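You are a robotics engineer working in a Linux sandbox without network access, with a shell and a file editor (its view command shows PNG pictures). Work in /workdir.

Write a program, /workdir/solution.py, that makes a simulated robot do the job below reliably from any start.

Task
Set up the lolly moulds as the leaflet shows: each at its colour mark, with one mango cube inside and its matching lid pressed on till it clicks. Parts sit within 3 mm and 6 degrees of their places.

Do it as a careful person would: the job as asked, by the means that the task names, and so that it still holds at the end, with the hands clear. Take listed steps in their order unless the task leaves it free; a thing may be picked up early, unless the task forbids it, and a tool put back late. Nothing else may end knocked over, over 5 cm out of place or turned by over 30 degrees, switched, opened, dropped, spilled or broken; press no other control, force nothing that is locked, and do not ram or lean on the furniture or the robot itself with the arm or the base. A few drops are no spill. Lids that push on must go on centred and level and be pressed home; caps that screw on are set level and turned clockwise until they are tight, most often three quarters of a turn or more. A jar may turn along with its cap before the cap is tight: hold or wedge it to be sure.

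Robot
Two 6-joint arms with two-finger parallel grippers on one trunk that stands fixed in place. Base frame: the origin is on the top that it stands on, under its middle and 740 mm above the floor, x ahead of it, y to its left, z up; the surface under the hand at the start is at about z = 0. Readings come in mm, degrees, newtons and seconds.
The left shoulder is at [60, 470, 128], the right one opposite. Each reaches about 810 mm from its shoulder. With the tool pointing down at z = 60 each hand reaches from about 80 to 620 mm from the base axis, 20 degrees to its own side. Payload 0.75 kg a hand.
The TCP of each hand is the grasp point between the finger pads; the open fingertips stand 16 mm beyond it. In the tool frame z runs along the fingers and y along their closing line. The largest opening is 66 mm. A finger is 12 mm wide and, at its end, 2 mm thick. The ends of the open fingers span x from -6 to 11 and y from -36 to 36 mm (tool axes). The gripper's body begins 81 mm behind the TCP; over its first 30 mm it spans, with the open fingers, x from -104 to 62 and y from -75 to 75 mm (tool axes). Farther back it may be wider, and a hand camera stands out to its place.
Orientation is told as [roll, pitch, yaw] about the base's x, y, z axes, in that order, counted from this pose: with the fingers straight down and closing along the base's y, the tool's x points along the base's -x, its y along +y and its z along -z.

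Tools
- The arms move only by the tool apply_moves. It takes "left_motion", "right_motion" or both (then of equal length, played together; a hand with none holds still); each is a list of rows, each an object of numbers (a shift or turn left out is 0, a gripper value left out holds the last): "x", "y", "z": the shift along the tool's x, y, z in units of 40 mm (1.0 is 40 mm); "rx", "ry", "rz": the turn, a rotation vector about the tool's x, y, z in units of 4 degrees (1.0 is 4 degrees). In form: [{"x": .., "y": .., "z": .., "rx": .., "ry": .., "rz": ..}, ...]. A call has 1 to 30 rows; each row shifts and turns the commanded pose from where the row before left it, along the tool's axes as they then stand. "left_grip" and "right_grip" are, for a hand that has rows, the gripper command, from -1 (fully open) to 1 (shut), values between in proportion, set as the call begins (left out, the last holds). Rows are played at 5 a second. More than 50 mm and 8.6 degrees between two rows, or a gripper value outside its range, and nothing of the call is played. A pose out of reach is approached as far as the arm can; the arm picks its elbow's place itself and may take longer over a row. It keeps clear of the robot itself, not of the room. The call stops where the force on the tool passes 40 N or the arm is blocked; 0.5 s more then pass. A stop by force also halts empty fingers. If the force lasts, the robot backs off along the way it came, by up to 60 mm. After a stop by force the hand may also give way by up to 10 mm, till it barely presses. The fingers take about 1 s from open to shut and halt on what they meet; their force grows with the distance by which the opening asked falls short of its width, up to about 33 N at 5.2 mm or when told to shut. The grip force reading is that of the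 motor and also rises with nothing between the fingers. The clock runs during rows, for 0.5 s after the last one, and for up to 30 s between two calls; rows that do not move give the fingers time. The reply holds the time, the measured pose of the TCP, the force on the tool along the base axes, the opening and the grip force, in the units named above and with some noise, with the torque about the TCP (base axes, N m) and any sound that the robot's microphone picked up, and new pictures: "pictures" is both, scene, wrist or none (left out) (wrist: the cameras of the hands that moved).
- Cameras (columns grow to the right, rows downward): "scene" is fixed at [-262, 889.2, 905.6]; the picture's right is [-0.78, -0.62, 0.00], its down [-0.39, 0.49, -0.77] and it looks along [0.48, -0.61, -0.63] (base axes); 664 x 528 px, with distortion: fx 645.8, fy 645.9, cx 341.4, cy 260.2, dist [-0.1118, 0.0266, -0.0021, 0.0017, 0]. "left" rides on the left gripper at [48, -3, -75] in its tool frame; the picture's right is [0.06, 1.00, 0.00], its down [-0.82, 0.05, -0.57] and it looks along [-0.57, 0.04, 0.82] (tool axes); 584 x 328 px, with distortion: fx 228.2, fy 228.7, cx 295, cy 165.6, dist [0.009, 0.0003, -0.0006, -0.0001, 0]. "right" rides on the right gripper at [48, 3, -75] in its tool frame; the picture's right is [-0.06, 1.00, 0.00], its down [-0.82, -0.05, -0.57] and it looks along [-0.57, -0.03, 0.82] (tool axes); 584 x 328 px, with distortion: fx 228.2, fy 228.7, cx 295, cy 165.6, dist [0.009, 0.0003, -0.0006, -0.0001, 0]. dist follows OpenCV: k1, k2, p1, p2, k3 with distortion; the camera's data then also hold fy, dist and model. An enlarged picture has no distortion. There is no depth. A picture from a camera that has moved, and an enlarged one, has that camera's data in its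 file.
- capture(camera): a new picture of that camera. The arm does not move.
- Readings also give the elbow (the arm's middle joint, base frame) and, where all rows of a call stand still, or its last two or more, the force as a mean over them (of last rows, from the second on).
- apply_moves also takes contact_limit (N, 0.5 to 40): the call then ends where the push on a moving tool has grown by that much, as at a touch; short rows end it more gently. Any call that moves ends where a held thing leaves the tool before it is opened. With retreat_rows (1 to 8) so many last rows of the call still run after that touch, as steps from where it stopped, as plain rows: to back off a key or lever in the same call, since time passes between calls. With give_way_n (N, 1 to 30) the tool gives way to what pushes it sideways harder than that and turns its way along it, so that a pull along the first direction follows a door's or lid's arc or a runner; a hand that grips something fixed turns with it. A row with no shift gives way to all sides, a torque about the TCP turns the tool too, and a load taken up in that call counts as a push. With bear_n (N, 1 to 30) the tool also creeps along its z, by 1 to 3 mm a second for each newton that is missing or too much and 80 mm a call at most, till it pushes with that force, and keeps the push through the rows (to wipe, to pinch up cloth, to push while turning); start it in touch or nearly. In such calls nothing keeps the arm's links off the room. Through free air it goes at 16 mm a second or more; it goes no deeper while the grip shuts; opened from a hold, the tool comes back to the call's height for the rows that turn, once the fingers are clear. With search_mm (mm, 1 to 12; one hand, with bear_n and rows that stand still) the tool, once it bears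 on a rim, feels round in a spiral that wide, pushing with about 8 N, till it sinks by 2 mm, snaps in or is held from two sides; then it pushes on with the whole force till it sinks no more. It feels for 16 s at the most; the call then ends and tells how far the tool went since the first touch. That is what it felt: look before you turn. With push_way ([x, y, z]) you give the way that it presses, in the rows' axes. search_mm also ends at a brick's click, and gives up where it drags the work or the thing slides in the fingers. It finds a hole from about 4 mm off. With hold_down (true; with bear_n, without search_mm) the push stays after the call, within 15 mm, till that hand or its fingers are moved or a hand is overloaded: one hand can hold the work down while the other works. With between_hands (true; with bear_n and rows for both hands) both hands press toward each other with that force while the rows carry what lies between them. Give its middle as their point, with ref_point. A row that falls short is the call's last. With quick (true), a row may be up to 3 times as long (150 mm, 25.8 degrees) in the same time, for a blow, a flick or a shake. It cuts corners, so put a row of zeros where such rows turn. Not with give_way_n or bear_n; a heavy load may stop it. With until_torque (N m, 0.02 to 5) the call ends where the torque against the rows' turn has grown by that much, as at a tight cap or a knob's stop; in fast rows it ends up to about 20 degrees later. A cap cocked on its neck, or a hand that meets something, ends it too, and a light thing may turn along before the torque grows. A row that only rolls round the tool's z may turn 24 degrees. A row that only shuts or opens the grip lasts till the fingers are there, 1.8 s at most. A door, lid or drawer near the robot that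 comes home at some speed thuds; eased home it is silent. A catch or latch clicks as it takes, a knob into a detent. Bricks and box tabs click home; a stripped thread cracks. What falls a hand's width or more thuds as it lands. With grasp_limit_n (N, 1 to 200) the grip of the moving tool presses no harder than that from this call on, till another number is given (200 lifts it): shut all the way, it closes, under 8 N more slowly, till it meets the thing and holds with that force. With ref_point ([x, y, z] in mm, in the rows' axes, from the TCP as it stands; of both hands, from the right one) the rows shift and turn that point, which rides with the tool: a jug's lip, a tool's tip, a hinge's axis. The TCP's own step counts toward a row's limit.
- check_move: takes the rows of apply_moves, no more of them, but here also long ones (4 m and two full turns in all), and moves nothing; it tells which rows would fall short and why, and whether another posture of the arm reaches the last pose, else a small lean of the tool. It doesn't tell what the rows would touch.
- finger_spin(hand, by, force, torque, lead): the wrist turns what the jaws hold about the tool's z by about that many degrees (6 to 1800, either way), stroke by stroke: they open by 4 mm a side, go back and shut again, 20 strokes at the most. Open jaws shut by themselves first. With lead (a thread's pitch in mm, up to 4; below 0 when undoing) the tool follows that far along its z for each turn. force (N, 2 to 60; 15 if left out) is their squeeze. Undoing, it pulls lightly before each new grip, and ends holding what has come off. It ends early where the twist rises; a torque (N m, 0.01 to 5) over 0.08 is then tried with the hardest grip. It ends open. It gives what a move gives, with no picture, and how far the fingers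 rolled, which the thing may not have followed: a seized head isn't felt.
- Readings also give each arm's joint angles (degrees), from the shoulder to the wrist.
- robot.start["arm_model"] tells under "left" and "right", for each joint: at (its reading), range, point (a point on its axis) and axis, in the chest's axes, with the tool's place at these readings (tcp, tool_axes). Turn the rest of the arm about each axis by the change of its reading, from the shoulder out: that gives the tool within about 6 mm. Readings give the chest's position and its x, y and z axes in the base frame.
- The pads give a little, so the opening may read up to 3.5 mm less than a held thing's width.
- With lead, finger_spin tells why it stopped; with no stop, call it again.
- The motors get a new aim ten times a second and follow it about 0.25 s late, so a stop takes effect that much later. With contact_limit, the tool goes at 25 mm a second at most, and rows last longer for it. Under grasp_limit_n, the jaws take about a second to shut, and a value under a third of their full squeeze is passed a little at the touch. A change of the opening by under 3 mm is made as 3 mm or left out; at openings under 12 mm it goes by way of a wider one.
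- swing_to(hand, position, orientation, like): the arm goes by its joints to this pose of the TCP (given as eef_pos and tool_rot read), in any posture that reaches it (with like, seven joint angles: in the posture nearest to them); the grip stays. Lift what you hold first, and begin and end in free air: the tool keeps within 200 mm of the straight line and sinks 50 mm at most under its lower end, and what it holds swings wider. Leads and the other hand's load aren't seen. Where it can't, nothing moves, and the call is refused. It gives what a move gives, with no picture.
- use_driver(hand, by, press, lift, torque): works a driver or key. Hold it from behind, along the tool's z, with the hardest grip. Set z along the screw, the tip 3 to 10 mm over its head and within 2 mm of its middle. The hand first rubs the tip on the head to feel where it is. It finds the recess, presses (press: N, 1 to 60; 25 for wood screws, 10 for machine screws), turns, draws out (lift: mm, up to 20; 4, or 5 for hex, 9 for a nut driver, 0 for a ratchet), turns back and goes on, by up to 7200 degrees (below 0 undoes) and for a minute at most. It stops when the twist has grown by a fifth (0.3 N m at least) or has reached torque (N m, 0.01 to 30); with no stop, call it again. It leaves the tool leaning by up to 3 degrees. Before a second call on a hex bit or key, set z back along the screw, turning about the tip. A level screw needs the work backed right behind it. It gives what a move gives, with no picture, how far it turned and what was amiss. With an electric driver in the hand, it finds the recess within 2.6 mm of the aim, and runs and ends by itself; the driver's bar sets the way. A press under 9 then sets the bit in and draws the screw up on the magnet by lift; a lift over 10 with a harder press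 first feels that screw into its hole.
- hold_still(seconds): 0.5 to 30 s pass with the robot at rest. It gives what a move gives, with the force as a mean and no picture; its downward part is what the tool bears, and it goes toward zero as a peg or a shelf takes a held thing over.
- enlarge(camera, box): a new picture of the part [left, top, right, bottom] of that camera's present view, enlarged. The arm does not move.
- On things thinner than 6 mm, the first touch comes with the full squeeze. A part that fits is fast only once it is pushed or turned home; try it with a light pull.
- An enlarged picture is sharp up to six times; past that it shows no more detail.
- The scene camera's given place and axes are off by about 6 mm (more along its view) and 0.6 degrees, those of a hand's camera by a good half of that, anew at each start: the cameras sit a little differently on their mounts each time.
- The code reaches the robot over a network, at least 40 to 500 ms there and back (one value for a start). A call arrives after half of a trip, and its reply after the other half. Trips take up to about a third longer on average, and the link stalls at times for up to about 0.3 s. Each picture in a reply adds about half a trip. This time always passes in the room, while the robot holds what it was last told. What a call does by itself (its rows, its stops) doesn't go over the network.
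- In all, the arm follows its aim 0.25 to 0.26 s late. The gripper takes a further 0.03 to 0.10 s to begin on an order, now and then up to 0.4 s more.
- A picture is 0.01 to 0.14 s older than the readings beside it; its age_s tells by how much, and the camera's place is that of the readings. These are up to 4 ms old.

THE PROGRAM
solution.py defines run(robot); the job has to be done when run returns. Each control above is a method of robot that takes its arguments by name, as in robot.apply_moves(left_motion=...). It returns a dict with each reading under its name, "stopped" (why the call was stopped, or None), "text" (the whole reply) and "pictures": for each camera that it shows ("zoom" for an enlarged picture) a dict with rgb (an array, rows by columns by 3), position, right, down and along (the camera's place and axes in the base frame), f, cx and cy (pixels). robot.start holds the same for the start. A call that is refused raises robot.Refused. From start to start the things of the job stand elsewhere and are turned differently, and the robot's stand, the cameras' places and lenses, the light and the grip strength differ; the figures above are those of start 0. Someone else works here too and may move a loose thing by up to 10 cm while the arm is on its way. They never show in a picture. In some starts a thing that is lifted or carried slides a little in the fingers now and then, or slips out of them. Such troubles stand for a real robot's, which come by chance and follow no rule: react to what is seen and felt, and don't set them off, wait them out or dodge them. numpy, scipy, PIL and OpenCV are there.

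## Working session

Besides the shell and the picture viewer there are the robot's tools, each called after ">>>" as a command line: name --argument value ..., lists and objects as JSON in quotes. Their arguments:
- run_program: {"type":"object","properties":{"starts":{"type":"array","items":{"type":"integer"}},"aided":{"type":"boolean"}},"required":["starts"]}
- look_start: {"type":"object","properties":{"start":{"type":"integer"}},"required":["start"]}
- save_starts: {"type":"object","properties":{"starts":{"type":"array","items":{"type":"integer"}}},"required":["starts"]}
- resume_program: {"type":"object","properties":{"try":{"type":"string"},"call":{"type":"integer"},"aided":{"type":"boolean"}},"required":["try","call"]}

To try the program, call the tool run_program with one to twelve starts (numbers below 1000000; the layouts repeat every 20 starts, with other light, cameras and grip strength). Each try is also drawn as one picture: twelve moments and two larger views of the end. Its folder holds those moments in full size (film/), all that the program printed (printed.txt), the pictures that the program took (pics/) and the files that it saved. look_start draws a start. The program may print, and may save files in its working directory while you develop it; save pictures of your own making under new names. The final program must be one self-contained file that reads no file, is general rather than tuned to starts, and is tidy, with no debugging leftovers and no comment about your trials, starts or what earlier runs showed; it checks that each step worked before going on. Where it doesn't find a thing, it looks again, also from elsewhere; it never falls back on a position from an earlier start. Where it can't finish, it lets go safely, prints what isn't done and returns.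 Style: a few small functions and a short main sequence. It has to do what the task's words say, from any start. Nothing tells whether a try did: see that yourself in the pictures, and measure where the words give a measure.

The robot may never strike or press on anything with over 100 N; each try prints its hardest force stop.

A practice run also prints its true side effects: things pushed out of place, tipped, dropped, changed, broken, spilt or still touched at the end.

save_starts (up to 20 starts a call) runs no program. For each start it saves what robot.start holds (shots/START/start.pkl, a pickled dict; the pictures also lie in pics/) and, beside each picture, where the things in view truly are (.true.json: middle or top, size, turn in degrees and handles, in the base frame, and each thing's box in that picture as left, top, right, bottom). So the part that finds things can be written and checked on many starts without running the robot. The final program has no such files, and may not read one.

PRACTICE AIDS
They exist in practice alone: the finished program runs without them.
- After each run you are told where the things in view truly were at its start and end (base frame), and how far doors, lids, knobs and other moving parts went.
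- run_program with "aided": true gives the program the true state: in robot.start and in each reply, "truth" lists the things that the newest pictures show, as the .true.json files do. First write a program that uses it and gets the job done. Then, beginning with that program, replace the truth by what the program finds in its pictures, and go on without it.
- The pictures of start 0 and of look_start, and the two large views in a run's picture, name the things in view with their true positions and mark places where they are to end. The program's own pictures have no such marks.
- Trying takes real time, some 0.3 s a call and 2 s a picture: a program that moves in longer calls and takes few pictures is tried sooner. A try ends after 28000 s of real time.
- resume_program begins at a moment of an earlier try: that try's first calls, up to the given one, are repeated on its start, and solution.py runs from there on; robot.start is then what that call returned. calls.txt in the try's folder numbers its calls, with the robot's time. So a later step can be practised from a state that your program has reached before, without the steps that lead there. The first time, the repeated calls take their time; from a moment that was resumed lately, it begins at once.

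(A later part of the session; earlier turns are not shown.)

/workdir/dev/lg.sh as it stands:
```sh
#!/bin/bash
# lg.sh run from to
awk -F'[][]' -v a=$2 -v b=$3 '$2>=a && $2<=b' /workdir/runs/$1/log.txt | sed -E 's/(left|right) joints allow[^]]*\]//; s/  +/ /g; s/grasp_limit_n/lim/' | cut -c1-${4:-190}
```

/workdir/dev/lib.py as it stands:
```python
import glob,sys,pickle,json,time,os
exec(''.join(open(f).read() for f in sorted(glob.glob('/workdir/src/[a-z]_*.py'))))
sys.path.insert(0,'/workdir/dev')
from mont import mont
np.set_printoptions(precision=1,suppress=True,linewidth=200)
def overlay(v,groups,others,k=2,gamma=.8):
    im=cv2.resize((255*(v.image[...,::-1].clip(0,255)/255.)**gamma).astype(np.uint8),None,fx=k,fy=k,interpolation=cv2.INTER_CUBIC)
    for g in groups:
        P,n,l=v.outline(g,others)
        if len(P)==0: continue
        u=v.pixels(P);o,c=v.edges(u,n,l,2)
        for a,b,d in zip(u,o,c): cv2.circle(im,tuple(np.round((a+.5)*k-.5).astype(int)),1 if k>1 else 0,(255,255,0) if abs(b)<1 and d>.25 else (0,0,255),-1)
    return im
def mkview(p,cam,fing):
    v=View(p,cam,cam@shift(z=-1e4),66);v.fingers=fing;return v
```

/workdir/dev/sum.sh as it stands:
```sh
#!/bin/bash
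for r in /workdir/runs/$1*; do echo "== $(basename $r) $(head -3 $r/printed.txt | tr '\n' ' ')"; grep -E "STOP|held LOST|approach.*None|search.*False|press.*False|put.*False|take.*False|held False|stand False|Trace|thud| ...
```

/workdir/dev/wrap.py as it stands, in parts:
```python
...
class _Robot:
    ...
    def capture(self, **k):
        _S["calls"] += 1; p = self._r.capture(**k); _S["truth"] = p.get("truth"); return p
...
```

```bash
cd /workdir && cat src/g_steps.py; cat dev/wrap.py; cat dev/show.py; ls runs | tail -30
```

```text
# ---------------------------------------------------------------- looking round

SPOTS = [(x, y) for x in (330, 200, 470) for y in (-40, 130, -210, 300, -380, 450, -540)]


def survey_pose(arm, x, y, swing=0, tilt=0, back=150):
    """A pose from which the camera has this spot of the table in the clear part of its picture."""
    pose = shift(x, y, 50) @ pointing(heading((x, y) - arm.shoulder[:2]) + swing, tilt) @ shift(z=-back)
    return arm.within_reach(shift(z=max(0, 175 - pose[2, 3])) @ pose, 585)


def go(arms, arm, pose, **options):
    """Sends one arm to the pose, the other being out of its way."""
    for other in arms:
        if other is not arm:
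            other.park()
    return arm.travel(pose, **options)


def search(scene, arms, kind):
    """Looks over the table, likely spots first and then from other sides, until no thing of this kind is missing."""
    def complete():
        return all(kind != other for other, _ in scene.missing())

    for swing, (x, y) in product((0, 100), sorted(SPOTS, key=lambda spot: norm(np.subtract(spot, scene.first_spot[kind])))):
        if complete():
            break
        arm = arms[int(y < 0)]
        go(arms, arm, survey_pose(arm, x, y, swing * np.sign(y), back=180), grip=66)
        scene.update(arm.look())
    return complete()


def adjust(arms, shots, stand):
    """Finds the arms' errors and the stand's pose that explain the shots best; returns each shot's miss."""
    n = len(Arm.SPREAD)

    def misses(x):
        pose, found = shift(x[-3], x[-2]) @ turn("z", x[-1]), []
        for arm, reading, seen, weight in shots:
            now = arm.camera(reading, x[arms.index(arm) * n:][:n] * Arm.SPREAD) @ seen
            found.append(weight @ np.r_[(now - pose)[:3, 3], unscrew(now @ inv(pose))[3:]])
        return np.array(found)

    x = np.r_[np.concatenate([arm.errors / Arm.SPREAD for arm in arms]), stand.pose[:2, 3], heading(stand.pose[:, 0])]
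    x = least_squares(lambda x: np.r_[misses(x).ravel(), x[:-3]], x, loss="soft_l1", f_scale=2.5).x
    for arm, errors in zip(arms, x[:-3].reshape(2, n)):
        arm.errors = errors * Arm.SPREAD
    stand.pose = shift(x[-3], x[-2]) @ turn("z", x[-1])
    return norm(misses(x), axis=1)


def calibrate(arms, stand):
    """Lets each hand camera see the stand from all round, which tells how far the arm's readings are off."""
    shots, misses = [], None
    for arm in arms[::-1]:
        for swing, tilt in ((0, 0), (-70, 10), (-140, -15), (-140, -45), (-30, 45), (30, 25), (70, 10), (140, -15), (140, -45), (0, 50)):
            go(arms, arm, survey_pose(arm, *stand.pose[:2, 3], swing, tilt, 130))
            view = arm.look()
            seen = Thing("stand", "white", stand.rest)
            for seen.pose in [stand.pose] + view.guesses(seen, [], 4):
                score, information = view.fit([seen], [], ANY_POSE, (10, 10, 8, 6, 5, 4, 3, 3, 0, 0))
                if score > 0.5 and view.filled(seen, [])[0] > 0.4:
                    spread = inv(information) * 2 + np.diag([0.2] * 3 + [0.08] * 3) ** 2
                    shots.append((arm, arm.reading, inv(view.camera) @ seen.pose, inv(np.linalg.cholesky(spread))))
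                    misses = adjust(arms, shots, stand)
                    break
    while len(shots) > 1 and misses.max() > 6:
        del shots[misses.argmax()]
        misses = adjust(arms, shots, stand)
    return all(sum(shot[0] is arm for shot in shots) >= 7 for arm in arms)


def prepare(scene, arms):
    """Finds the stand, calibrates the arms on it and then finds all the other things."""
    for _ in range(3):
        scene.things = []
        if not search(scene, arms, "stand"):
            return False
        if calibrate(arms, scene.stand):
            scene.things = [scene.stand]
            for kind in ("lid", "mould", "cube"):
                search(scene, arms, kind)
            return True
        for arm in arms:
            arm.errors = 0 * arm.errors
    return False


def look_down(scene, arms, hole):
    """A picture from straight above the hole."""
    def cost(arm, pose):
        reached = arm.within_reach(pose)
        return effort(arm, reached, reached, 66, []) + 2 * apart(pose, reached) + apart(arm.pose(), pose) / 15

    spot = scene.seat(hole, "mould")[:2, 3]
    options = [(arm, shift(*spot, 255) @ pointing(heading(spot - arm.shoulder[:2]) + swing, -32) @ shift(*-arm.mount[:3, 3]))
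               for arm in arms for swing in (-150, -120, -90, 90, 120, 150)]
    arm, pose = min(options, key=lambda option: cost(*option))
    go(arms, arm, arm.within_reach(pose))
    view = arm.look()
    scene.follow_stand(view)
    return view


def check(scene, arms, kind, hole, clicked=False, least=0.1):
    """Looks whether a thing of this kind is at the hole, and notes it there. A lid that hasn't clicked is still loose."""
    view = look_down(scene, arms, hole)
    seat, mould = scene.seat(hole, kind), Thing("mould", hole.colour, None, scene.seat(hole, "mould"))
    thing = Thing(kind, "mango" if kind == "cube" else hole.colour, LAID, seat)
    thing.hole = hole if kind != "lid" or (clicked and hole in HOLES) else None
    if kind == "cube":
        there = view.contents(mould) - scene.empty[hole] > least
    else:
        score = view.fit([thing], scene.things, (3, 3, 5, 1, 1, 3), (6, 4, 3, 3, 0))[0]
        there = score > 0.55 and view.filled(thing, scene.things)[0] > 0.45 and apart(thing.pose, seat) < 9
    if there:
        thing.pose = seat
        scene.things.append(thing)
        if kind == "mould":
            scene.empty[hole] = view.contents(mould)
    return there


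def recover(scene, arms, kind):
    """Makes sure that all things of this kind are known. One that isn't on the table may have fallen into the stand."""
    return search(scene, arms, kind) or any(
        check(scene, arms, kind, hole._replace(colour=colour) if kind == "lid" else hole, least=0.05)
        for other, colour in scene.missing() for hole in scene.open_holes(kind) if other == kind)


# ---------------------------------------------------------------- taking and putting

def approach(scene, arms, kind, hole):
    """Brings a hand before a thing that suits the hole, until a look from there confirms the plan."""
    view = None
    for _ in range(6):
        plan = best_take(scene, arms, scene.suitable(kind, hole), hole)[1]
        if plan is None:
            return None
        arm, thing, tool, _ = plan
        if view and thing.seen is view and near(arm.pose(), tool @ BACK, 15, 16):
            return plan
        go(arms, arm, tool @ BACK, grip=66)
        view = arm.look()
        scene.update(view)


def take(scene, arm, thing, tool, grip):
    """Closes the hand on the thing and lifts it; false if the thing has gone or the hand has met it."""
    before, width = thing.middle(), WIDTH[thing.kind]
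    if arm.advance(tool, (52, 38), width + 18) and scene.locate(arm.look(), thing) and norm(thing.middle() - before) < 10:
        tool = shift(*(thing.middle() - before)) @ tool
        if arm.advance(tool, (24, 14, 6, 0), width + 18):
            arm.play([{}] * 4, grip=0, grasp_limit_n=4 if thing.kind == "cube" else 200)
            if abs(arm.read("width") - width) < 6:
                arm.held, arm.in_hand, arm.clicked = thing, inv(arm.pose()) @ tool @ inv(grip), False
                arm.lift(45)
                measure_held(scene, arm, arm.look())
                return True
            arm.play([{}] * 3, grip=width + 18)
    arm.move(tool @ BACK)
    return False


def measure_held(scene, arm, view):
    """Finds how the thing sits in the fingers. It may have slid, or swung about the line on which they close."""
    thing, tool, fits = arm.held, arm.pose(), []
    if thing is None:
        return False
    for swing, slide, reaches in ((0.4, 3, (6, 4, 3, 3, 0)), (0.4, 10, (16, 10, 6, 4, 3, 0)), (10, 10, (16, 10, 6, 4, 3, 0))):
        thing.pose = tool @ arm.in_hand
        score = view.fit([thing], scene.things, (slide, 2, slide, 0.4, swing, 1), reaches, tool)[0]
        fits.append((score - 0.1 * len(fits), thing.pose))
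    score, pose = max(fits, key=lambda fit: fit[0])
    if score > 0.55:
        arm.in_hand = inv(tool) @ pose
    thing.pose = tool @ arm.in_hand
    return score > 0.55


def lookouts(scene, arm, over):
    """Poses from which to look at the stand: this one if it shows half of the holes, then others above the stand."""
    x, y, z = placed(inv(over @ arm.mount) @ scene.stand.pose, [(hole.x, hole.y, 52) for hole in HOLES]).T
    shown = (np.abs(x) < 1.1 * z) & (np.abs(y + 0.3 * z) < 0.38 * z)
    middle = scene.stand.pose[:2, 3]
    swing = (heading(-over[:, 0]) - heading(middle - arm.shoulder[:2]) + 180) % 360 - 180
    above = [(np.clip(swing, -150, 150), 0, 130), (0, -10, 170), (-70, -10, 230), (70, -10, 230)]
    return [over] * int(shown.sum() >= 3) + [arm.raised(survey_pose(arm, *middle, *way)) for way in above]


def aim(scene, arm, hole):
    """Looks at the stand and the held thing, and brings that over its place. Returns the tool's goal, or None."""
    thing, misses, sure = arm.held, 0, False
    for _ in range(8):
        cost, tool = best_put(scene, arm, thing, arm.in_hand, hole)
        over = shift(z=RISE[thing.kind]) @ tool
        if not arm.held or cost == np.inf:
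            return None
        if sure and arm.travel(over):
            return tool
        poses, before = lookouts(scene, arm, over), scene.stand.pose
        arm.travel(poses[misses % len(poses)])
        view = arm.look()
        seen = scene.follow_stand(view) & (measure_held(scene, arm, view) or misses >= 2)
        sure, misses = seen and near(before, scene.stand.pose, 20, 10), misses + (not seen)


def press(arm, tool):
    """Presses the held lid ever harder until it clicks, then takes the load off again."""
    for force in (12, 20, 27, 33, 35):
        if arm.clicked or (arm.pose() - tool)[2, 3] < -7 or not arm.push(tool, force):
            break
    arm.push(tool, 4)
    return arm.clicked


def put(arm, tool, hole):
    """Lowers the held thing to its place, where a lid is pressed home; false if it didn't get there."""
    kind = arm.held.kind
    above, inside = {"mould": ((62, 55, 49), (39, 26, 13, 2)), "cube": ((15, 7), (0,)), "lid": ((38, 26, 17, 10), (5,))}[kind]
    if not arm.lower(tool, *above):
        return False
    arm.centre(tool)
    if not (arm.lower(tool, *inside) and arm.held):
        return False
    if kind == "lid" and hole in HOLES:
        return arm.clicked or (arm.lower(tool, 0) and press(arm, tool))
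    return True


def deliver(scene, arm, hole, source):
    """Puts the held thing at the hole or, failing that, back. A lid that doesn't click stays lying on its mould."""
    kind = arm.held.kind
    for _ in range(4):
        tool = aim(scene, arm, hole) if arm.held else None
        if tool is None:
            break
        if put(arm, tool, hole) or (kind == "lid" and (arm.pose() - tool)[2, 3] < 12):
            return
        arm.lift(RISE[kind] - (arm.pose() - tool)[2, 3])
    if arm.held and arm.travel(shift(z=55) @ source @ inv(arm.in_hand)):
        arm.lower(source @ inv(arm.in_hand), 46, 38, 26, 14, 2)


def let_go(arm, kind):
    arm.held = None
    arm.play([{}] * 4, grip=max(arm.read("width"), WIDTH[kind] - 2) + (7 if kind == "cube" else 14))
    arm.lift(35)
    arm.move(arm.within_reach(arm.pose() @ shift(z=-55)), grip=66)


def serve(scene, arms, kind, hole):
    """Fetches a thing of this kind, puts it at the hole and looks whether it is there."""
    plan = approach(scene, arms, kind, hole)
    if plan is None:
        return
    arm, thing, source = plan[0], plan[1], plan[1].pose
    if take(scene, *plan):
        if arm.held:
            deliver(scene, arm, hole, source)
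        let_go(arm, kind)
        scene.forget(thing)
        check(scene, arms, kind, hole, arm.clicked)


def fill(scene, arms, kind, arm):
    """Serves all holes with this kind, the farthest from the arm first. A hole that gives trouble is put off."""
    tries = Counter()
    while holes := [hole for hole in scene.open_holes(kind) if tries[hole] < 8]:
        hole = min(holes, key=lambda hole: (tries[hole] // 4, -norm(scene.seat(hole, kind)[:3, 3] - arm.shoulder)))
        tries[hole] += 1 if recover(scene, arms, kind) else 4
        if hole in scene.open_holes(kind):
            serve(scene, arms, kind, next_place(scene, arms, hole) if kind == "lid" else hole)
    return not scene.open_holes(kind)


def run(robot):
    scene, arms = Scene(), [Arm(robot, "left"), Arm(robot, "right")]
    if not prepare(scene, arms):
        print("Nothing is done: the stand could not be found and measured.")
    else:
        for kind, arm in (("mould", arms[0]), ("cube", arms[0]), ("lid", arms[1])):
            if not fill(scene, arms, kind, arm):
                marks = ", ".join(hole.colour for hole in scene.open_holes(kind))
                print(f"Not done: the {kind}s at these marks, and the steps after them: {marks}.")
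                break
    for arm in arms:
        arm.park()


# ======== dev tracing (not part of the final program)
import pickle as _pk, time as _time, traceback as _tb
np.set_printoptions(precision=1, suppress=True, linewidth=250)
_LOG = open("log.txt", "w"); _VIEWS = []; _S = {"calls": 0}
def _log(*a):
    print(f"[{_S['calls']}]", *a, file=_LOG, flush=True)
def _fmt(x):
    if isinstance(x, Thing): return f"{x.colour[0]}{x.kind}@{x.middle().round()}"
    if isinstance(x, Arm): return x.name
    if isinstance(x, np.ndarray) and x.shape == (4, 4): return f"<{x[:3,3]} az{heading(-x[:,0]):.0f} t{180-lean(x):.0f}>"
    if isinstance(x, (Scene, View)): return ""
    if isinstance(x, Hole): return f"H{x.x},{x.y},{x.colour[0]},{x.yaw}"
    if isinstance(x, (tuple, list)): return "(" + " ".join(_fmt(y) for y in x) + ")"
    if isinstance(x, float): return f"{x:.2f}"
    return str(x)
def _trace(name):
    f = globals().get(name)
    if f is None: return
    def g(*a, **k):
        r = f(*a, **k); _log(name, _fmt([x for x in a if not isinstance(x, (list, Scene, View))]), "->", _fmt(r)); return r
    globals()[name] = g
for _n in ("calibrate", "approach", "take", "aim", "put", "press", "check", "next_place", "let_go"): _trace(_n)
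_adj = adjust
def adjust(arms, shots, stand):
    r = _adj(arms, shots, stand)
    if len(shots) >= 17: _log("adjust", len(shots), r.max().round(1), unscrew(stand.pose))
    return r
_mh = measure_held
def measure_held(scene, arm, view, *a):
    b = arm.in_hand; r = _mh(scene, arm, view, *a); d = arm.in_hand
    if not arm.held: _log("held LOST"); return r
    m = placed(inv(arm.held.pose), arm.held.middle())
    _log("held", r, "moved in tool axes", placed(d, m) - placed(b, m), unscrew(d @ inv(b))[3:]); return r
_loc = Scene.locate
def _locate(self, view, thing, *a, **k):
    b = thing.pose; r = _loc(self, view, thing, *a, **k)
    if thing.kind == "stand" and thing in self.things: _log("stand", r, (thing.pose - b)[:3, 3], round(unscrew(thing.pose @ inv(b))[5], 2))
    return r
Scene.locate = _locate
_upd = Scene.update
def _update(self, view, *a, **k):
    b = {t: t.middle() for t in self.things}; _upd(self, view, *a, **k)
    ch = ["-" + _fmt(t) for t in b if t not in self.things] + ["+" + _fmt(t) for t in self.things if t not in b]
    ch += [f"~{_fmt(t)}{t.middle()-b[t]}" for t in self.things if t in b and norm(t.middle() - b[t]) > 3]
    if ch: _log("update", *ch)
Scene.update = _update
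_se = search
def search(scene, arms, kind):
    c = _S["calls"]; r = _se(scene, arms, kind)
    if c != _S["calls"]: _log("search", kind, "looks", (_S["calls"] - c) // 3, "->", r)
    return r
_co = View.contents
def _contents(self, m): r = _co(self, m); _log("contents", m.colour, round(r, 3)); return r
View.contents = _contents
_vi = View.__init__
def _vinit(self, picture, *a): _vi(self, picture, *a); self.picture = picture
View.__init__ = _vinit
_put = put
def put(arm, tool, *a):
    _S["goal"] = tool
    try: return _put(arm, tool, *a)
    finally: _S.pop("goal")
_look = Arm.look
def _snap():
    if _VIEWS and "scene" in _S: _VIEWS[-1]["things"] = [(t.kind, t.colour, t.rest, t.pose, t.hole and tuple(t.hole)) for t in _S["scene"].things]
def _lookw(self):
    v = _look(self)
    if len(_VIEWS) > 420: raise RuntimeError("too many looks")
    _VIEWS.append(dict(call=_S["calls"], arm=self.name, picture={k: x for k, x in v.picture.items() if k != "rgb"}, camera=v.camera, tool=self.pose(), width=self.read("width"), in_hand=self.in_hand if self.held else None, truth=_S.get("truth"), tag=_S.pop("tag", None), reading=self.reading))
    _snap(); _VIEWS[-1]["before"] = _VIEWS[-1].get("things"); _S["fresh"] = True
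    _log("look", len(_VIEWS) - 1, self.name, _fmt(self.pose())); return v
Arm.look = _lookw
_play = Arm.play
def _playw(self, rows, grip=None, **o):
    if _S.pop("fresh", 0): _snap()
    r = _play(self, rows, grip, **o); p = self.reply
    extra = [l for l in p["text"].split("\n") if not l.startswith(("left", "right", "chest", "t:")) and l.strip()]
    where = _fmt(self.pose())
    if "goal" in _S: where = f"d{((self.pose() - _S['goal']) @ self.in_hand)[:3, 3]} r{unscrew(self.pose() @ inv(_S['goal']))[3:]}"
    _log(f"  {self.name[0]} n{len(rows)} {where} F{np.array(self.read('ft_force'))} w{self.read('width')}/{self.read('gripper_force')}", "" if grip is None else f"g{grip:.0f}", {k: _fmt(x) for k, x in o.items()} or "", "STOP " + p["stopped"] if p["stopped"] else "", *extra)
    return r
Arm.play = _playw
_si = Scene.__init__
def _sinit(self, *a): _si(self, *a); _S["scene"] = self
Scene.__init__ = _sinit
_ai = Arm.__init__
def _ainit(self, *a): _ai(self, *a); _S[self.name] = self
Arm.__init__ = _ainit
_run = run
class _Robot:
    def __init__(self, r): self._r = r
    def __getattr__(self, n):
        if n in ("apply_moves", "hold_still"): _S["calls"] += 1
        return getattr(self._r, n)
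    def capture(self, **k):
        _S["calls"] += 1; p = self._r.capture(**k); _S["truth"] = p.get("truth"); return p
def run(robot):
    robot = _Robot(robot)
    t0 = _time.time(); c0 = _time.process_time()
    try: _run(robot)
    except Exception: _log(_tb.format_exc()); print(_tb.format_exc()[-600:])
    _snap(); _pk.dump(dict(fixed=1, views=_VIEWS, errors={n: _S[n].errors for n in ("left", "right")}), open("views.pkl", "wb"))
    import re as _re
    _L = open("log.txt").read(); _n = lambda p: len(_re.findall(p, _L))
    print({k: v for k, v in dict(stop=_n("STOP"), take=_n("take.*False"), put=_n("put.*False"), held=_n("held False"), lost=_n("held LOST"), stand=_n("stand False"), check=_n("check.*False"), aim=_n("aim.*None"), appr=_n("approach.*None"), thud=_n("thud"), search=_n("search") - 3, relay=_n(r"put.*H\S+,\w,[1-9]")).items() if v})
    print(f"calls {_S['calls']} looks {len(_VIEWS)} real {_time.time()-t0:.0f} cpu {_time.process_time()-c0:.0f}")
# show.py run out cols scale look... : overlays of what the program believed after each look
exec(open('/workdir/dev/lib.py').read())
def load(run):
    D=pickle.load(open(f'/workdir/runs/{run}/views.pkl','rb'))
    fs=[f for f in sorted(glob.glob(f'/workdir/runs/{run}/pics/*.png'),key=lambda f:int(os.path.basename(f).split('_')[0])) if not os.path.basename(f).startswith('000') and f.endswith(('left.png','right.png'))]
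    for d,f in zip(D['views'],fs[-len(D['views']):]): d['file']=f
    for n in ('left','right'):
        V=[d for d in D['views'] if d['arm']==n and 'reading' in d]
        if not V or 'fixed' in D: continue
        st=pickle.load(open(f'/workdir/shots/{int(run.split("start")[1])%20}/start.pkl','rb'));p=st['pictures'][n]
        rd=frame(Rotation.from_euler('xyz',st[n+'_tool_rot'],degrees=True).as_matrix(),st[n+'_eef_pos'])@pointing(0,0)
        m=inv(rd)@frame(Rotation.from_matrix(np.c_[p['right'],p['down'],p['along']]).as_matrix(),p['position'])
        D['mount',n]=m
        for d in V: d['stale']=d['tool'];d['tool']=d['camera']@inv(m@screw(D['errors'][n][9:]))
    return D
def view(d):
    return View(dict(d['picture'],rgb=np.ascontiguousarray(cv2.imread(d['file'])[...,::-1])),d['camera'],d['tool'],d['width'])
def things(d,key='things'):
    out=[]
    for k,c,r,p,h in d.get(key) or []:
        t=Thing(k,c,r,p);t.hole=h and Hole(*(tuple(h)+(0,))[:4]);out.append(t)
    return out
if __name__=='__main__':
    D=load(sys.argv[1]);ims=[]
    for a in sys.argv[4:]:
        d=D['views'][int(a.rstrip('r'))];v=view(d);T=things(d)
        im=overlay(v,[[t] for t in T] if not a.endswith('r') else [],T,2);cv2.putText(im,a,(6,40),0,1.2,(0,0,255),3);ims.append(im)
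    mont(ims,int(sys.argv[2]),'/tmp/z.png',float(sys.argv[3]))
009_start3
010_start3
011_start14
011_start3
012_start12
012_start16
012_start3
012_start5
012_start6
012_start8
013_start1
013_start12
013_start15
013_start16
013_start18
013_start6
013_start8
013_start9
014_start20
014_start21
014_start22
014_start27
014_start31
014_start32
014_start33
014_start34
014_start35
014_start37
014_start38
014_start39
```

```bash
cd /workdir && sed -i 's/check\.\*False/check.*-> False/' dev/sum.sh dev/wrap.py && cat runs/014_start39/printed.txt | head -40; dev/lg.sh 014_start39 425 470 200; ls runs/014_start39 runs/014_start39/pics | head -30
```

```text
Not done: the cubes at these marks, and the steps after them: green.
Traceback (most recent call last):
  File "solution.py", line 1050, in run
    _snap(); _pk.dump(dict(fixed=1, views=_VIEWS, errors={n: _S[n].errors for n in ("left", "right")}), open("views.pkl", "wb"))
             ~~~~~~~~^^^^^^^^^^^^^^^^^^^^^^^^^^^^^^^^^^^^^^^^^^^^^^^^^^^^^^^^^^^^^^^^^^^^^^^^^^^^^^^^^^^^^^^^^^^^^^^^^^^^^^^^^^^
_pickle.PicklingError: Can't pickle <class '<run_path>.Hole'>: import of module '<run_path>' failed
[426] look 77 left <[304.6 -48.6 166.4] az55 t32>
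[426] stand True [ 0.3 -0.2 0.3] 0.48
[426] contents orange -0.063
[426] check (cube H0,35,o,0 False) -> True
[427] l n15 <[247.6 174. 102.4] az2 t1> F[ 1.1 -1.5 4.6] w66.0/0.1 g66 
[429] look 78 left <[247.9 174.3 101.4] az2 t1>
[429] approach (cube H-70,-35,g,0) -> (left mcube@[248. 173. 16.] <[251.5 173.2 27.8] az-2 t0> <[ 4. 0. 12.] az-0 t0>)
[430] l n2 <[251.7 172. 80.8] az-2 t0> F[ 0.6 -1.6 4.9] w51.0/0.0 g36 
[431] l n2 <[252.4 172.9 65.2] az-2 t0> F[-1.5 1.1 1.6] w36.0/0.1 g36 
[433] look 79 left <[252.4 173.3 64.7] az-2 t0>
[434] l n2 <[251.9 172.4 53.3] az-2 t0> F[ 0.2 -1.6 4.5] w36.0/0.0 g36 
[435] l n1 <[251.4 173. 42. ] az-2 t0> F[ 1.3 -1.7 3.8] w36.0/0.1 g36 
[436] l n1 <[251.9 172.6 34.1] az-2 t0> F[ 0.1 -1.7 4.5] w36.0/0.1 g36 
[437] l n1 <[251.6 173.1 28.7] az-2 t0> F[ 0.3 -2. 3.9] w36.0/0.1 g36 
[438] l n4 <[252.4 173.7 26.6] az-2 t0> F[ 1.8 -3.3 4.2] w19.8/4.2 g0 {'lim': '4'} 
[439] l n5 <[252.3 174.8 71.3] az-2 t0> F[-0.6 -0.8 -6.4] w19.9/4.5 
[441] look 80 left <[252.9 175.1 71.9] az-2 t0>
[441] held True moved in tool axes [ 0.6 1.2 -0.3] [ 0. 0. -0.1]
[441] take (left mcube@[248. 176. 61.] <[251.5 173.2 27.8] az-2 t0> <[ 4. 0. 12.] az-0 t0>) -> True
[442] l n18 <[207.3 -37.6 130.8] az-75 t1> F[ 2. -11.1 3.7] w19.9/3.7 
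[444] look 81 left <[204.8 -37.2 128. ] az-75 t0>
[444] stand True [-0. 1.1 -0.5] 0.25
[444] held True moved in tool axes [-0.1 0.2 0.2] [ 0. 0. -0.1]
[445] l n1 <[211.4 -36.5 128.3] az-75 t1> F[ 2.8 -9. 2.8] w19.9/4.3 
[445] aim (left H-70,-35,g,0) -> <[207.8 -36.6 101.7] az-75 t0>
[446] l n2 d[ 2.7 -1.2 16.3] r[-0.4 -0.1 0.1] F[ 1.9 -6.4 2.2] w19.9/4.6 
[447] l n2 d[-0.7 0. 7.3] r[-0.1 0.2 -0.1] F[ 2.4 -5.9 1.5] w19.9/4.1 
[448] l n3 d[-1.2 0.1 -5.5] r[0.6 0.4 0. ] F[-1.2 0.1 3.8] w19.9/4.6 
[448] put (left <[207.8 -36.6 101.7] az-75 t0> H-70,-35,g,0) -> True
[449] l n4 <[206.6 -36.6 95.9] az-75 t1> F[-0.8 3. 3.2] w24.2/0.0 g27 
[450] l n5 <[206.8 -37.2 125.3] az-75 t1> F[ 1. -0.4 -6.5] w24.4/0.0 
[451] l n2 <[206.4 -37.2 187.2] az-75 t1> F[-4.6 20.1 -7.9] w24.4/0.0 g66 
[451] let_go (left cube) -> None
[452] l n24 <[203.5 -34.6 161.2] az-164 t32> F[ 0.4 -11.6 0.1] w24.6/0.0 
[454] look 82 left <[200.9 -31.8 160.8] az-164 t32>
[454] stand True [ 0.2 -0.6 0.6] -0.89
[454] contents green -0.402
[454] check (cube H-70,-35,g,0 False) -> True
[455] l n17 <[211.5 164.3 111.8] az-93 t2> F[-1.2 -0.5 20.7] w25.0/0.2 g66 
[457] look 83 left <[209.6 163.6 111.8] az-94 t3>
[457] update -mcube@[205. 173. 16.]
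[457] approach (cube H-70,35,g,0) -> None
[458] l n9 <[200.7 130.3 215.5] az-67 t2> F[-2. 8.4 -5.3] w25.1/0.0 g66 
[460] look 84 left <[199.2 129.5 216.1] az-67 t2>
[460] update +mcube@[205. 172. 16.]
[460] search cube looks 1 -> True
[461] l n9 <[209. 164.8 110.2] az-94 t1> F[-0.8 0.6 28.7] w25.2/0.0 g66 
[463] look 85 left <[206.7 164. 109.8] az-94 t2>
[463] update -mcube@[205. 172. 16.]
[463] approach (cube H-70,35,g,0) -> None
[464] l n9 <[203.5 129.6 216.7] az-68 t2> F[-4.1 9.2 -6.1] w25.3/0.0 g66 
[466] look 86 left <[201.8 128.8 216.8] az-68 t2>
[466] update +mcube@[206. 170. 16.]
[466] search cube looks 1 -> True
[467] l n9 <[205.8 166.1 109.6] az-95 t1> F[-0.2 -0.4 25.3] w25.4/0.1 g66 
[469] look 87 left <[204.1 164.7 109.7] az-95 t1>
[469] update -mcube@[206. 170. 16.]
[469] approach (cube H-70,35,g,0) -> None
[470] l n9 <[204.7 130.9 219. ] az-68 t2> F[-4.2 9.9 -5. ] w25.6/0.0 g66 
runs/014_start39:
calls.txt
film
film.png
log.txt
pics
printed.txt
solution.py
views.pkl

runs/014_start39/pics:
000_left.json
000_left.png
000_right.json
000_right.png
000_scene.json
000_scene.png
005_right.json
005_right.png
009_right.json
009_right.png
013_right.json
013_right.png
017_right.json
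017_right.png
021_right.json
021_right.png
025_right.json
025_right.png
030_right.json
```

```bash
cd /workdir && cat runs/014_start33/printed.txt | head -3; grep -nE "press|put |next_place|check" runs/014_start33/log.txt | sed -E 's/<[^>]*>//g' | awk -F'[][]' '$2>470' | head -60; dev/lg.sh 014_start33 500 545 200
```

```text
Not done: the lids at these marks, and the steps after them: orange, purple.
Traceback (most recent call last):
544:[486] put (left  H70,-35,p,0) -> True
554:[493] check (cube H70,-35,p,0 False) -> True
555:[493] next_place (H70,-35,p,0) -> H70,-35,p,0
599:[534] press (right ) -> False
600:[534] put (right  H70,-35,p,0) -> False
608:[540] check (lid H70,-35,p,0 False) -> True
609:[540] next_place (H70,-35,p,0) -> H70,-35,p,0
643:[571] press (right ) -> False
644:[571] put (right  H70,-35,p,0) -> False
652:[577] check (lid H70,-35,p,0 False) -> True
653:[577] next_place (H70,-35,p,0) -> H70,-35,p,0
690:[610] press (right ) -> False
691:[610] put (right  H70,-35,p,0) -> False
699:[616] check (lid H70,-35,p,0 False) -> True
700:[616] next_place (H70,-35,p,0) -> H70,-35,p,0
736:[649] press (right ) -> False
737:[649] put (right  H70,-35,p,0) -> False
745:[655] check (lid H70,-35,p,0 False) -> True
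746:[655] next_place (H0,-35,o,0) -> H0,-35,o,0
782:[688] press (right ) -> False
783:[688] put (right  H0,-35,o,0) -> False
791:[694] check (lid H0,-35,o,0 False) -> True
792:[694] next_place (H0,-35,o,0) -> H0,-35,o,0
826:[725] press (right ) -> False
827:[725] put (right  H0,-35,o,0) -> False
835:[731] check (lid H0,-35,o,0 False) -> True
836:[731] next_place (H0,-35,o,0) -> H0,-35,o,0
870:[762] press (right ) -> False
871:[762] put (right  H0,-35,o,0) -> False
879:[768] check (lid H0,-35,o,0 False) -> True
880:[768] next_place (H0,-35,o,0) -> H0,-35,o,0
914:[798] press (right ) -> True
915:[798] put (right  H0,-35,o,0) -> True
923:[804] check (lid H0,-35,o,0 True) -> True
924:[804] next_place (H-70,-35,g,0) -> H-70,-35,g,0
958:[835] press (right ) -> False
959:[835] put (right  H-70,-35,g,0) -> False
967:[841] check (lid H-70,-35,g,0 False) -> True
968:[841] next_place (H-70,-35,g,0) -> H-70,-35,g,0
1011:[884] press (right ) -> False
1012:[884] put (right  H-70,-35,g,0) -> False
1021:[891] check (lid H-70,-35,g,0 False) -> True
1022:[891] next_place (H-70,-35,g,0) -> H-70,-35,g,0
1057:[923] press (right ) -> False
1058:[923] put (right  H-70,-35,g,0) -> False
1066:[929] check (lid H-70,-35,g,0 False) -> True
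1067:[929] next_place (H-70,-35,g,0) -> H-70,-35,g,0
1100:[959] press (right ) -> True
1101:[959] put (right  H-70,-35,g,0) -> True
1110:[966] check (lid H-70,-35,g,0 True) -> True
1111:[966] next_place (H70,35,p,0) -> H70,35,p,0
1144:[996] press (right ) -> True
1145:[996] put (right  H70,35,p,0) -> True
1154:[1003] check (lid H70,35,p,0 True) -> True
1155:[1003] next_place (H0,35,o,0) -> H0,35,o,0
1190:[1034] press (right ) -> False
1191:[1034] put (right  H0,35,o,0) -> False
1199:[1040] check (lid H0,35,o,0 False) -> True
1200:[1040] next_place (H0,35,o,0) -> H0,35,o,0
1234:[1071] press (right ) -> False
[500] look 91 right <[ 345.4 -395.4 153.3] az68 t0>
[500] update ~plid@[ 341. -400. 58.][-3.1 -1.2 -1. ]
[501] r n7 <[ 252.3 -397.5 153.9] az46 t0> F[0. 0.1 4.5] w65.9/0.0 g66 
[503] look 92 right <[ 252.6 -398.5 153.1] az46 t0>
[504] r n14 <[ 251.2 -395.4 152.4] az89 t0> F[-0.1 -0.2 4.5] w65.9/0.1 g66 
[506] look 93 right <[ 252.8 -396.7 151.8] az89 t0>
[506] update ~plid@[ 344. -399. 56.][ 2.4 1.1 -2.1]
[506] approach (lid H70,-35,p,0) -> (right plid@[ 251. -402. 58.] <[ 250.9 -397.6 82.3] az90 t0> <[ 4. 0. 34.] az-0 t0>)
[507] r n2 <[ 249. -396.3 135.4] az90 t0> F[0.7 0.2 5. ] w30.0/0.1 g30 
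[508] r n2 <[ 251.7 -398.1 119.5] az90 t0> F[0.2 1.6 4.2] w30.0/0.1 g30 
[510] look 94 right <[ 253.1 -399.7 119.3] az90 t0>
[511] r n2 <[ 249.1 -395.9 106.1] az91 t0> F[ 1.1 -1.4 4.5] w30.0/0.1 g30 
[512] r n1 <[ 251.6 -398.2 96.6] az90 t0> F[0.6 1.2 5.2] w30.0/0.0 g30 
[513] r n1 <[ 251.3 -397.4 88. ] az90 t0> F[ 2. -0.6 4.3] w30.0/0.1 g30 
[514] r n1 <[ 251. -398.2 83.1] az91 t0> F[ 0.8 -0.6 5.1] w30.0/0.0 g30 
[515] r n4 <[ 251.1 -397.9 82.2] az91 t0> F[2.4 1.6 5.6] w10.9/31.3 g0 {'lim': '200'} 
[516] r n5 <[ 250.2 -398.3 127.1] az91 t0> F[ 1. -0.5 -7.1] w10.9/31.0 
[518] look 95 right <[ 252.2 -399.6 127.7] az91 t1>
[518] held True moved in tool axes [-1.7 0.2 -0.4] [ 0. -0.2 0.1]
[518] take (right plid@[ 252. -402. 104.] <[ 250.9 -397.6 82.3] az90 t0> <[ 4. 0. 34.] az-0 t0>) -> True
[519] r n17 <[ 280.4 -103.4 222. ] az133 t1> F[ -6.5 -10.7 -5.7] w10.9/30.7 
[521] look 96 right <[ 283. -103.7 222.3] az132 t1>
[521] stand True [ 0.2 -0.4 -0. ] 0.06
[521] held True moved in tool axes [ 0.3 -0.1 0.1] [ 0. -0. 0.1]
[522] r n7 <[254.6 -25.9 170.2] az133 t1> F[ 6.3 15.6 4.2] w10.9/30.5 
[522] aim (right H70,-35,p,0) -> <[257.5 -27.5 116.7] az133 t0>
[523] r n3 d[ 0.4 0.4 36.9] r[ 0. -0. -0.1] F[ 6.8 16.5 3.3] w10.9/31.1 
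[524] r n2 d[ 0.6 -0.1 26.9] r[ 0.2 -0.1 -0.1] F[ 6.3 14.5 2.4] w10.9/31.1 
[525] r n3 d[ 0.1 -0.8 18. ] r[ 0.3 -0. -0.2] F[1.9 2.9 4.3] w10.9/30.7 
[526] r n2 d[-0.2 0.2 10.9] r[0.1 0. 0. ] F[1.8 2.6 4.5] w10.9/31.0 
[527] r n1 d[-0.3 0.5 4.8] r[ 0.1 -0.1 0. ] F[1.6 2.3 4.7] w10.9/31.0 
[528] r n1 d[-0.5 0.9 4.1] r[ 0.1 -0.1 0.2] F[0.9 2.7 9.8] w10.9/31.3 
[529] r n1 d[-0.8 1.3 4. ] r[ 0.4 -0.1 0.1] F[-0.1 1. 10.5] w10.9/31.1 
[530] r n3 d[-0.8 0.2 2.7] r[ 0.1 0.2 -0.1] F[-1.5 -1.5 16.3] w10.9/30.7 
[531] r n3 d[ 0.8 -1.5 0.7] r[-0.4 0.3 -0.2] F[ 0.5 1.4 25.8] w10.9/31.0 
[532] r n2 d[ 1.9 -1.2 0.2] r[-0.4 -0.3 0.1] F[ 4.5 8.6 36.9] w11.3/30.9 
[533] r n3 d[ 1.5 -1.6 0.3] r[-0.1 -0.3 0.1] F[ 4.2 7.5 26.4] w11.3/31.2 
[534] r n7 d[-1.2 0.3 2.1] r[ 0.2 0.2 -0.1] F[ -5.1 -11. -3.3] w10.9/31.4 
[534] press (right <[257.5 -27.5 116.7] az133 t0>) -> False
[534] put (right <[257.5 -27.5 116.7] az133 t0> H70,-35,p,0) -> False
[535] r n4 <[256.2 -26. 119. ] az133 t0> F[-2.6 -4. -0.7] w25.0/0.0 g25 
[536] r n3 <[255.3 -27.2 143.1] az133 t1> F[-0.2 -0.6 -5.8] w25.0/0.0 
[537] r n2 <[255.3 -26. 200.3] az133 t0> F[ -5.8 -14.9 -6.7] w65.5/0.0 g66 
[537] let_go (right lid) -> None
[538] r n12 <[259.5 -26.8 166.4] az155 t32> F[1. 5. 4.5] w65.5/0.0 
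[540] look 97 right <[262.1 -26.9 166.8] az155 t32>
[540] stand True [-0.3 -0.2 0.6] 0.15
[540] check (lid H70,-35,p,0 False) -> True
[540] next_place (H70,-35,p,0) -> H70,-35,p,0
[541] r n12 <[257.1 -26.6 184.8] az133 t1> F[ 7. 15. 2.9] w65.5/0.0 g66 
[543] look 98 right <[259.7 -27.5 185. ] az133 t1>
[543] approach (lid H70,-35,p,0) -> (right plid@[259. -29. 92.] <[256.5 -26.7 116.3] az137 t0> <[ 4. 0. 34.] az-0 t0>)
[544] r n2 <[253.9 -24.7 167.6] az137 t0> F[ 7.3 16.6 2.7] w30.4/0.1 g30 
[545] r n2 <[256. -27.2 155.4] az137 t0> F[ 8.2 16.3 2.8] w30.4/0.0 g30 
```

```bash
cd /workdir; for s in 33; do grep -E "snap|press" runs/014_start$s/log.txt | sed -E 's/<[^>]*>//g; s/  +/ /g' | cut -c1-150; done; echo; for r in runs/014*; do echo "$r: $(grep -E 'snap' $r/log.txt | sed -E 's/.*F\[([^]]*)\].*/\1/' | awk '{printf "%s ", $3}')"; done
```

```text
[534] press (right ) -> False
[571] press (right ) -> False
[610] press (right ) -> False
[649] press (right ) -> False
[688] press (right ) -> False
[725] press (right ) -> False
[762] press (right ) -> False
[797] r n3 d[-2.3 1.2 1. ] r[-0. 0.4 0.3] F[-0.3 1.3 31.9] w10.9/31.1 heard: snap
[798] press (right ) -> True
[835] press (right ) -> False
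[884] press (right ) -> False
[923] press (right ) -> False
[958] r n3 d[-1. -1.1 -3.7] r[-0.5 0.2 -0.2] F[ 1.1 3. 26. ] w10.9/31.6 heard: snap
[959] press (right ) -> True
[995] r n6 d[-1.8 -1.1 -0. ] r[-0. 0. -0.2] F[ 1.3 7.6 17.1] w10.9/31.0 heard: snap
[996] press (right ) -> True
[1034] press (right ) -> False
[1071] press (right ) -> False
[1108] press (right ) -> False
[1145] press (right ) -> False
[1182] press (right ) -> False
[1223] press (right ) -> False
[1260] press (right ) -> False
[1304] press (right ) -> False
[1341] press (right ) -> False
[1379] press (right ) -> False
[1418] press (right ) -> False
[1474] press (right ) -> False
[1511] press (right ) -> False
[1550] press (right ) -> False
[1605] press (right ) -> False
[1642] press (right ) -> False
[1675] r n7 d[-2.8 -0.4 0.5] r[-0.6 0.4 -0. ] F[ 2.8 3.3 22.7] w10.9/31.2 heard: snap
[1676] press (right ) -> True

runs/014_start20: 17.3 33.7 31.8 19.6 21.9 21.6 
runs/014_start21: 21.3 25.7 17.1 26.4 28.6 20.5 
runs/014_start22: 25.1 31. 25.5 24. 22. 20.1 
runs/014_start27: 19.4 17.2 24.4 21.5 26. 23.5 
runs/014_start31: 12.6 21.9 21.9 17.2 29.2 24.7 
runs/014_start32: 16.7 29.1 19.7 -4.4 30.1 20.9 
runs/014_start33: 31.9 26. 17.1 22.7 
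runs/014_start34: 20.7 4.8 19.3 23.4 16.6 15.4 
runs/014_start35: 31.6 20. 15.9 27.3 21.3 12. 
runs/014_start37: 20.4 16.6 19.1 22. 20.1 23.9 
runs/014_start38: 22.5 23.6 22.6 20.7 7.5 19.5 
runs/014_start39: 
```

```bash
cd /workdir && dev/lg.sh 014_start33 562 571 130;  dev/lg.sh 014_start33 679 688 130; dev/lg.sh 014_start33 789 798 130; dev/lg.sh 014_start33 1025 1034 130; dev/lg.sh 014_start33 1062 1071 130; grep -E "adjust" runs/014_start33/log.txt | tail -2; ls runs/014_start33/film; grep -c . runs/014_start33/calls.txt; cat shots/13/pics/000_scene.true.json | head -c 1500
```

```text
[562] r n2 d[ 0.3 -0.2 19.7] r[ 0.4 0.1 -0.1] F[2.1 5.2 3.8] w10.9/31.1 
[563] r n2 d[ 0.2 0.4 12.4] r[ 0.2 -0.1 0.1] F[0.8 1.3 4.2] w10.9/31.1 
[564] r n2 d[0.5 0.1 5.6] r[ 0.1 -0.2 0.1] F[1.2 0.8 4.2] w10.9/31.2 
[565] r n1 d[-0.4 2.3 4.2] r[ 0.4 -0.4 0.3] F[ 4.2 7.9 14.5] w10.9/31.3 
[566] r n4 d[0.9 1. 4.6] r[ 0.4 -0.2 -0.2] F[4.4 9.1 1.5] w10.9/31.4 
[567] r n7 d[-0.8 -1.5 0.5] r[-0.3 0.4 -0.4] F[ 0.8 0.4 20.6] w10.9/31.2 
[568] r n2 d[-0.6 -1.5 0.4] r[-0.4 0.2 -0.2] F[ 1.8 4.4 29.1] w10.9/30.9 
[569] r n1 d[-0.2 -1.1 0.2] r[-0.3 -0. -0.1] F[ 1.5 0.3 32.5] w10.9/31.0 
[570] r n1 d[ 0.5 -0.9 0.2] r[-0.3 -0.1 0.1] F[ 0.8 1.4 35. ] w10.9/31.0 
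[571] r n10 d[1.9 1.1 1.8] r[ 0.7 -0.1 0.6] F[-0.6 -2.6 -2.6] w10.9/30.5 
[571] press (right <[258.5 -28.4 115.2] az133 t0>) -> False
[571] put (right <[258.5 -28.4 115.2] az133 t0> H70,-35,p,0) -> False
[679] r n2 d[ 0.4 -0.3 19.3] r[-0.1 0.1 0. ] F[0.6 0.9 4.1] w10.9/30.9 
[680] r n2 d[ 0. -0.6 9.5] r[-0.1 0.1 0. ] F[0.7 1.3 3.9] w10.9/31.3 
[681] r n1 d[-0.4 0.3 5.3] r[ 0.2 -0.2 0.2] F[3.1 4.4 6.9] w10.9/31.0 
[682] r n1 d[-0.6 1.5 4.7] r[ 0.4 -0.3 -0.1] F[ 2.8 5.5 14.2] w10.9/31.4 
[683] r n2 d[-0.4 1.5 4.8] r[ 0.4 -0.2 -0. ] F[ -7.3 -10.4 2.5] w10.9/31.0 
[684] r n5 d[ 2.2 -1.7 1.3] r[-0.4 0.3 -0.1] F[ 0.3 1.3 21.4] w10.9/30.6 
[685] r n2 d[ 2.2 -1.9 1.1] r[-0.3 0.2 -0.2] F[ 5.7 6.2 29. ] w10.9/30.8 
[686] r n2 d[ 2.6 -1.7 0.8] r[-0.1 -0.3 -0.1] F[ 5.4 6.1 33.9] w10.9/30.5 
[687] r n1 d[ 2.5 -1.6 0.7] r[-0.1 -0.3 -0.2] F[ 7.2 6.2 36.3] w10.9/31.4 
[688] r n10 d[-1.1 3.2 4.9] r[ 0.6 -0.2 0.3] F[ 0.8 -3.6 -4. ] w10.9/30.4 
[688] press (right <[305.6 -80.4 120.4] az133 t1>) -> False
[688] put (right <[305.6 -80.4 120.4] az133 t1> H0,-35,o,0) -> False
[789] r n2 d[ 0.8 -0.2 25.7] r[0. 0. 0.3] F[0.4 2.4 4.7] w10.9/30.6 
[790] r n2 d[-0.5 -0.2 17.5] r[0. 0. 0.4] F[1.2 0.9 4.2] w10.9/30.5 
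[791] r n2 d[-0.2 -0.1 9.1] r[-0. -0.1 -0. ] F[1.4 1. 3.8] w10.9/30.7 
[792] r n1 d[-0.9 0.4 5.7] r[ 0.1 0.1 -0.1] F[0.9 1.7 5.2] w10.9/31.3 
[793] r n1 d[0.9 1.1 4.4] r[ 0.4 -0.1 -0.2] F[-0.7 -0.6 10.5] w10.9/30.8 
[794] r n1 d[0.4 0.2 4.2] r[-0. -0.4 -0.1] F[-3.2 -5.2 8.2] w10.9/30.9 
[795] r n3 d[ 0.1 -0. 3.9] r[-0. -0.1 0.1] F[ 2.3 5. 22.4] w10.9/31.7 
[796] r n1 d[-0.7 -0.6 3.5] r[-0.2 0.2 0.2] F[-4.7 -7.6 21.3] w10.9/31.2 
[797] r n3 d[-2.3 1.2 1. ] r[-0. 0.4 0.3] F[-0.3 1.3 31.9] w10.9/31.1 heard: snap
[798] r n9 d[-1.5 1. 1.7] r[0.1 0.3 0.1] F[-0.8 4.3 2.8] w10.9/31.0 
[798] press (right <[305.9 -80.5 111. ] az133 t0>) -> True
[798] put (right <[305.9 -80.5 111. ] az133 t0> H0,-35,o,0) -> True
[1025] r n2 d[-0.4 0.1 17.8] r[ 0.1 0.1 -0. ] F[0.4 2.2 4.9] w10.9/30.7 
[1026] r n2 d[-0.3 -0.5 10.2] r[ 0.1 0.1 -0.1] F[-0.2 1.6 4.1] w10.9/31.0 
[1027] r n1 d[ 2.2 -0.5 4.4] r[-0.2 -0.3 -0.1] F[1.3 1.7 4.6] w10.9/31.0 
[1028] r n1 d[1.4 0.9 4.4] r[-0. -0.2 -0.1] F[ 1.1 1.6 11.9] w10.9/30.6 
[1029] r n2 d[-0.2 0.7 4.6] r[ 0.6 -0.4 0.2] F[ 4.8 10.2 5.2] w10.9/30.4 
[1030] r n5 d[-0.4 -1.7 2.5] r[-0. 0.1 -0.4] F[-1. -5.8 19. ] w10.9/30.8 
[1031] r n2 d[ 0.7 -2.2 0.7] r[-0.4 0.1 -0.1] F[-1.7 -7.3 25.9] w10.9/31.0 
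[1032] r n2 d[ 1. -2.1 0.4] r[-0.4 0.2 0.1] F[-1.3 -5. 32. ] w10.9/30.6 
[1033] r n1 d[ 1.9 -1. 0.2] r[-0.2 0. 0.1] F[ 1.4 -4.5 37.3] w11.3/31.0 
[1034] r n9 d[-1.1 2. 1.8] r[ 0.1 -0.4 0. ] F[ 1.5 -2.6 0.7] w10.9/31.1 
[1034] press (right <[ 253.6 -128.1 117.6] az134 t0>) -> False
[1034] put (right <[ 253.6 -128.1 117.6] az134 t0> H0,35,o,0) -> False
[1062] r n2 d[ 0.5 -0. 16.2] r[ 0.4 -0.2 0.1] F[0. 1.8 5. ] w10.9/31.2 
[1063] r n1 d[ 0.1 0.1 10.5] r[0.1 0. 0.1] F[0.5 1.8 4.5] w10.9/31.0 
[1064] r n1 d[0.2 0.4 5. ] r[0.1 0. 0. ] F[0. 0.8 4.8] w10.9/31.5 
[1065] r n1 d[0.8 1.1 4.2] r[ 0.4 -0.2 0. ] F[ 2. 4.3 14.5] w10.9/31.0 
[1066] r n2 d[0.3 1.1 4.4] r[ 0.4 -0.1 0.1] F[-3.8 -6.1 2.1] w10.9/31.2 
[1067] r n5 d[ 0.1 -0.2 3.1] r[-0.1 -0.1 -0.3] F[ 2.9 5. 24.9] w10.9/31.3 
[1068] r n1 d[ 0.7 -0.8 2.2] r[-0.2 -0.1 -0.4] F[ 3.9 5.6 26.7] w10.9/30.5 
[1069] r n2 d[ 0.8 -2.2 1.3] r[-0.4 -0. -0.4] F[ 0.9 -2. 26.7] w11.3/30.9 
[1070] r n2 d[ 1.3 -2. 0.9] r[-0.3 0.1 0.2] F[ 4. 2.1 38.7] w11.3/31.4 
[1071] r n9 d[-2.2 2. 2.3] r[0. 0.1 0.4] F[ 0.6 -0.9 -3.8] w10.9/31.1 
[1071] press (right <[ 253.4 -127.1 113.4] az133 t0>) -> False
[1071] put (right <[ 253.4 -127.1 113.4] az133 t0> H0,35,o,0) -> False
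[64] adjust 18 3.3 [ 280.2 -104.6    0.     0.     0.   132.5]
[67] adjust 19 3.3 [ 280.2 -104.7    0.     0.     0.   132.5]
00_0s.png
01_68s.png
02_135s.png
03_233s.png
04_368s.png
05_568s.png
06_919s.png
07_1136s.png
08_1403s.png
09_1724s.png
10_2119s.png
11_2570s.png
1684
{"time_s": 0.0, "things": [{"name": "lolly stand", "centre": [280.0, -102.0, 26.0], "size": [224.0, 140.0, 52.0], "yaw": 133.0, "tilt": 0, "foot_top_z": [0.0, 52.0], "box": [331, 240, 383, 295]}, {"name": "lolly mould", "centre": [351.0, 217.0, 45.0], "size": [48.0, 48.0, 82.0], "yaw": -73.0, "tilt": 0, "foot_top_z": [4.0, 86.0], "box": [279, 294, 294, 321]}, {"name": "lolly mould", "centre": [418.0, 230.0, 45.0], "size": [48.0, 48.0, 82.0], "yaw": -90.0, "tilt": 0, "foot_top_z": [4.0, 86.0], "box": [260, 290, 275, 316]}, {"name": "mango cube", "centre": [242.0, 285.0, 17.0], "size": [22.0, 19.0, 20.0], "yaw": -90.0, "tilt": 3, "foot_top_z": [7.0, 28.0], "box": [300, 336, 307, 345]}, {"name": "lolly mould", "centre": [333.0, 150.0, 45.0], "size": [48.0, 48.0, 82.0], "yaw": -90.0, "tilt": 0, "foot_top_z": [4.0, 86.0], "box": [296, 286, 309, 312]}, {"name": "lolly mould", "centre": [407.0, 143.0, 45.0], "size": [48.0, 48.0, 82.0], "yaw": 163.0, "tilt": 0, "foot_top_z": [4.0, 86.0], "box": [279, 276, 293, 296]}, {"name": "mango cube", "centre": [242.0, 230.0, 17.0], "size": [22.0, 19.0, 20.0], "yaw": -90.0, "tilt": 3, "foot_top_z": [7.0, 28.0]}, {"name": "lolly mould", "centre": [333.0, 310.0, 45.0], "size": [48.0, 48.0, 82.0], "yaw": -90.0, "tilt": 0, "foot_top_z": [4.0, 86.0], "box": [266, 313, 282, 341]}, {"name": "mango cube", "centre": [200.0, 175.0, 17.0], "size": [22.0, 19.0, 20.0], "yaw": -90.0, "tilt": 3, "foot_top_z": [7.0, 28.0], "box": [330, 320, 338, 328]}, {"name":
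```

```bash
cd /workdir && sed -n '526,530p' runs/014_start33/calls.txt | cut -c1-250; ls runs/014_start33/pics | grep -c true; cat > solution.py <<'EOF'
def run(robot):
    def show(r):
        print([l for l in r["text"].split("\n") if not l.startswith(("left", "chest")) and "joint" not in l and "elbow" not in l])
    show(robot.start)
    r = robot.apply_moves(right_motion=[{}] * 3, bear_n=25, search_mm=5)
    show(r)
    r = robot.apply_moves(right_motion=[{}] * 3, bear_n=30)
    show(r)
    r = robot.capture(camera="right")
    print([t for t in r["truth"] if "lid" in t["name"] or "mould" in t["name"]])
EOF
```

```text
526 955.7 s apply_moves
527 956.6 s apply_moves
528 957.5 s apply_moves
529 958.6 s apply_moves
530 960.0 s apply_moves
0
```

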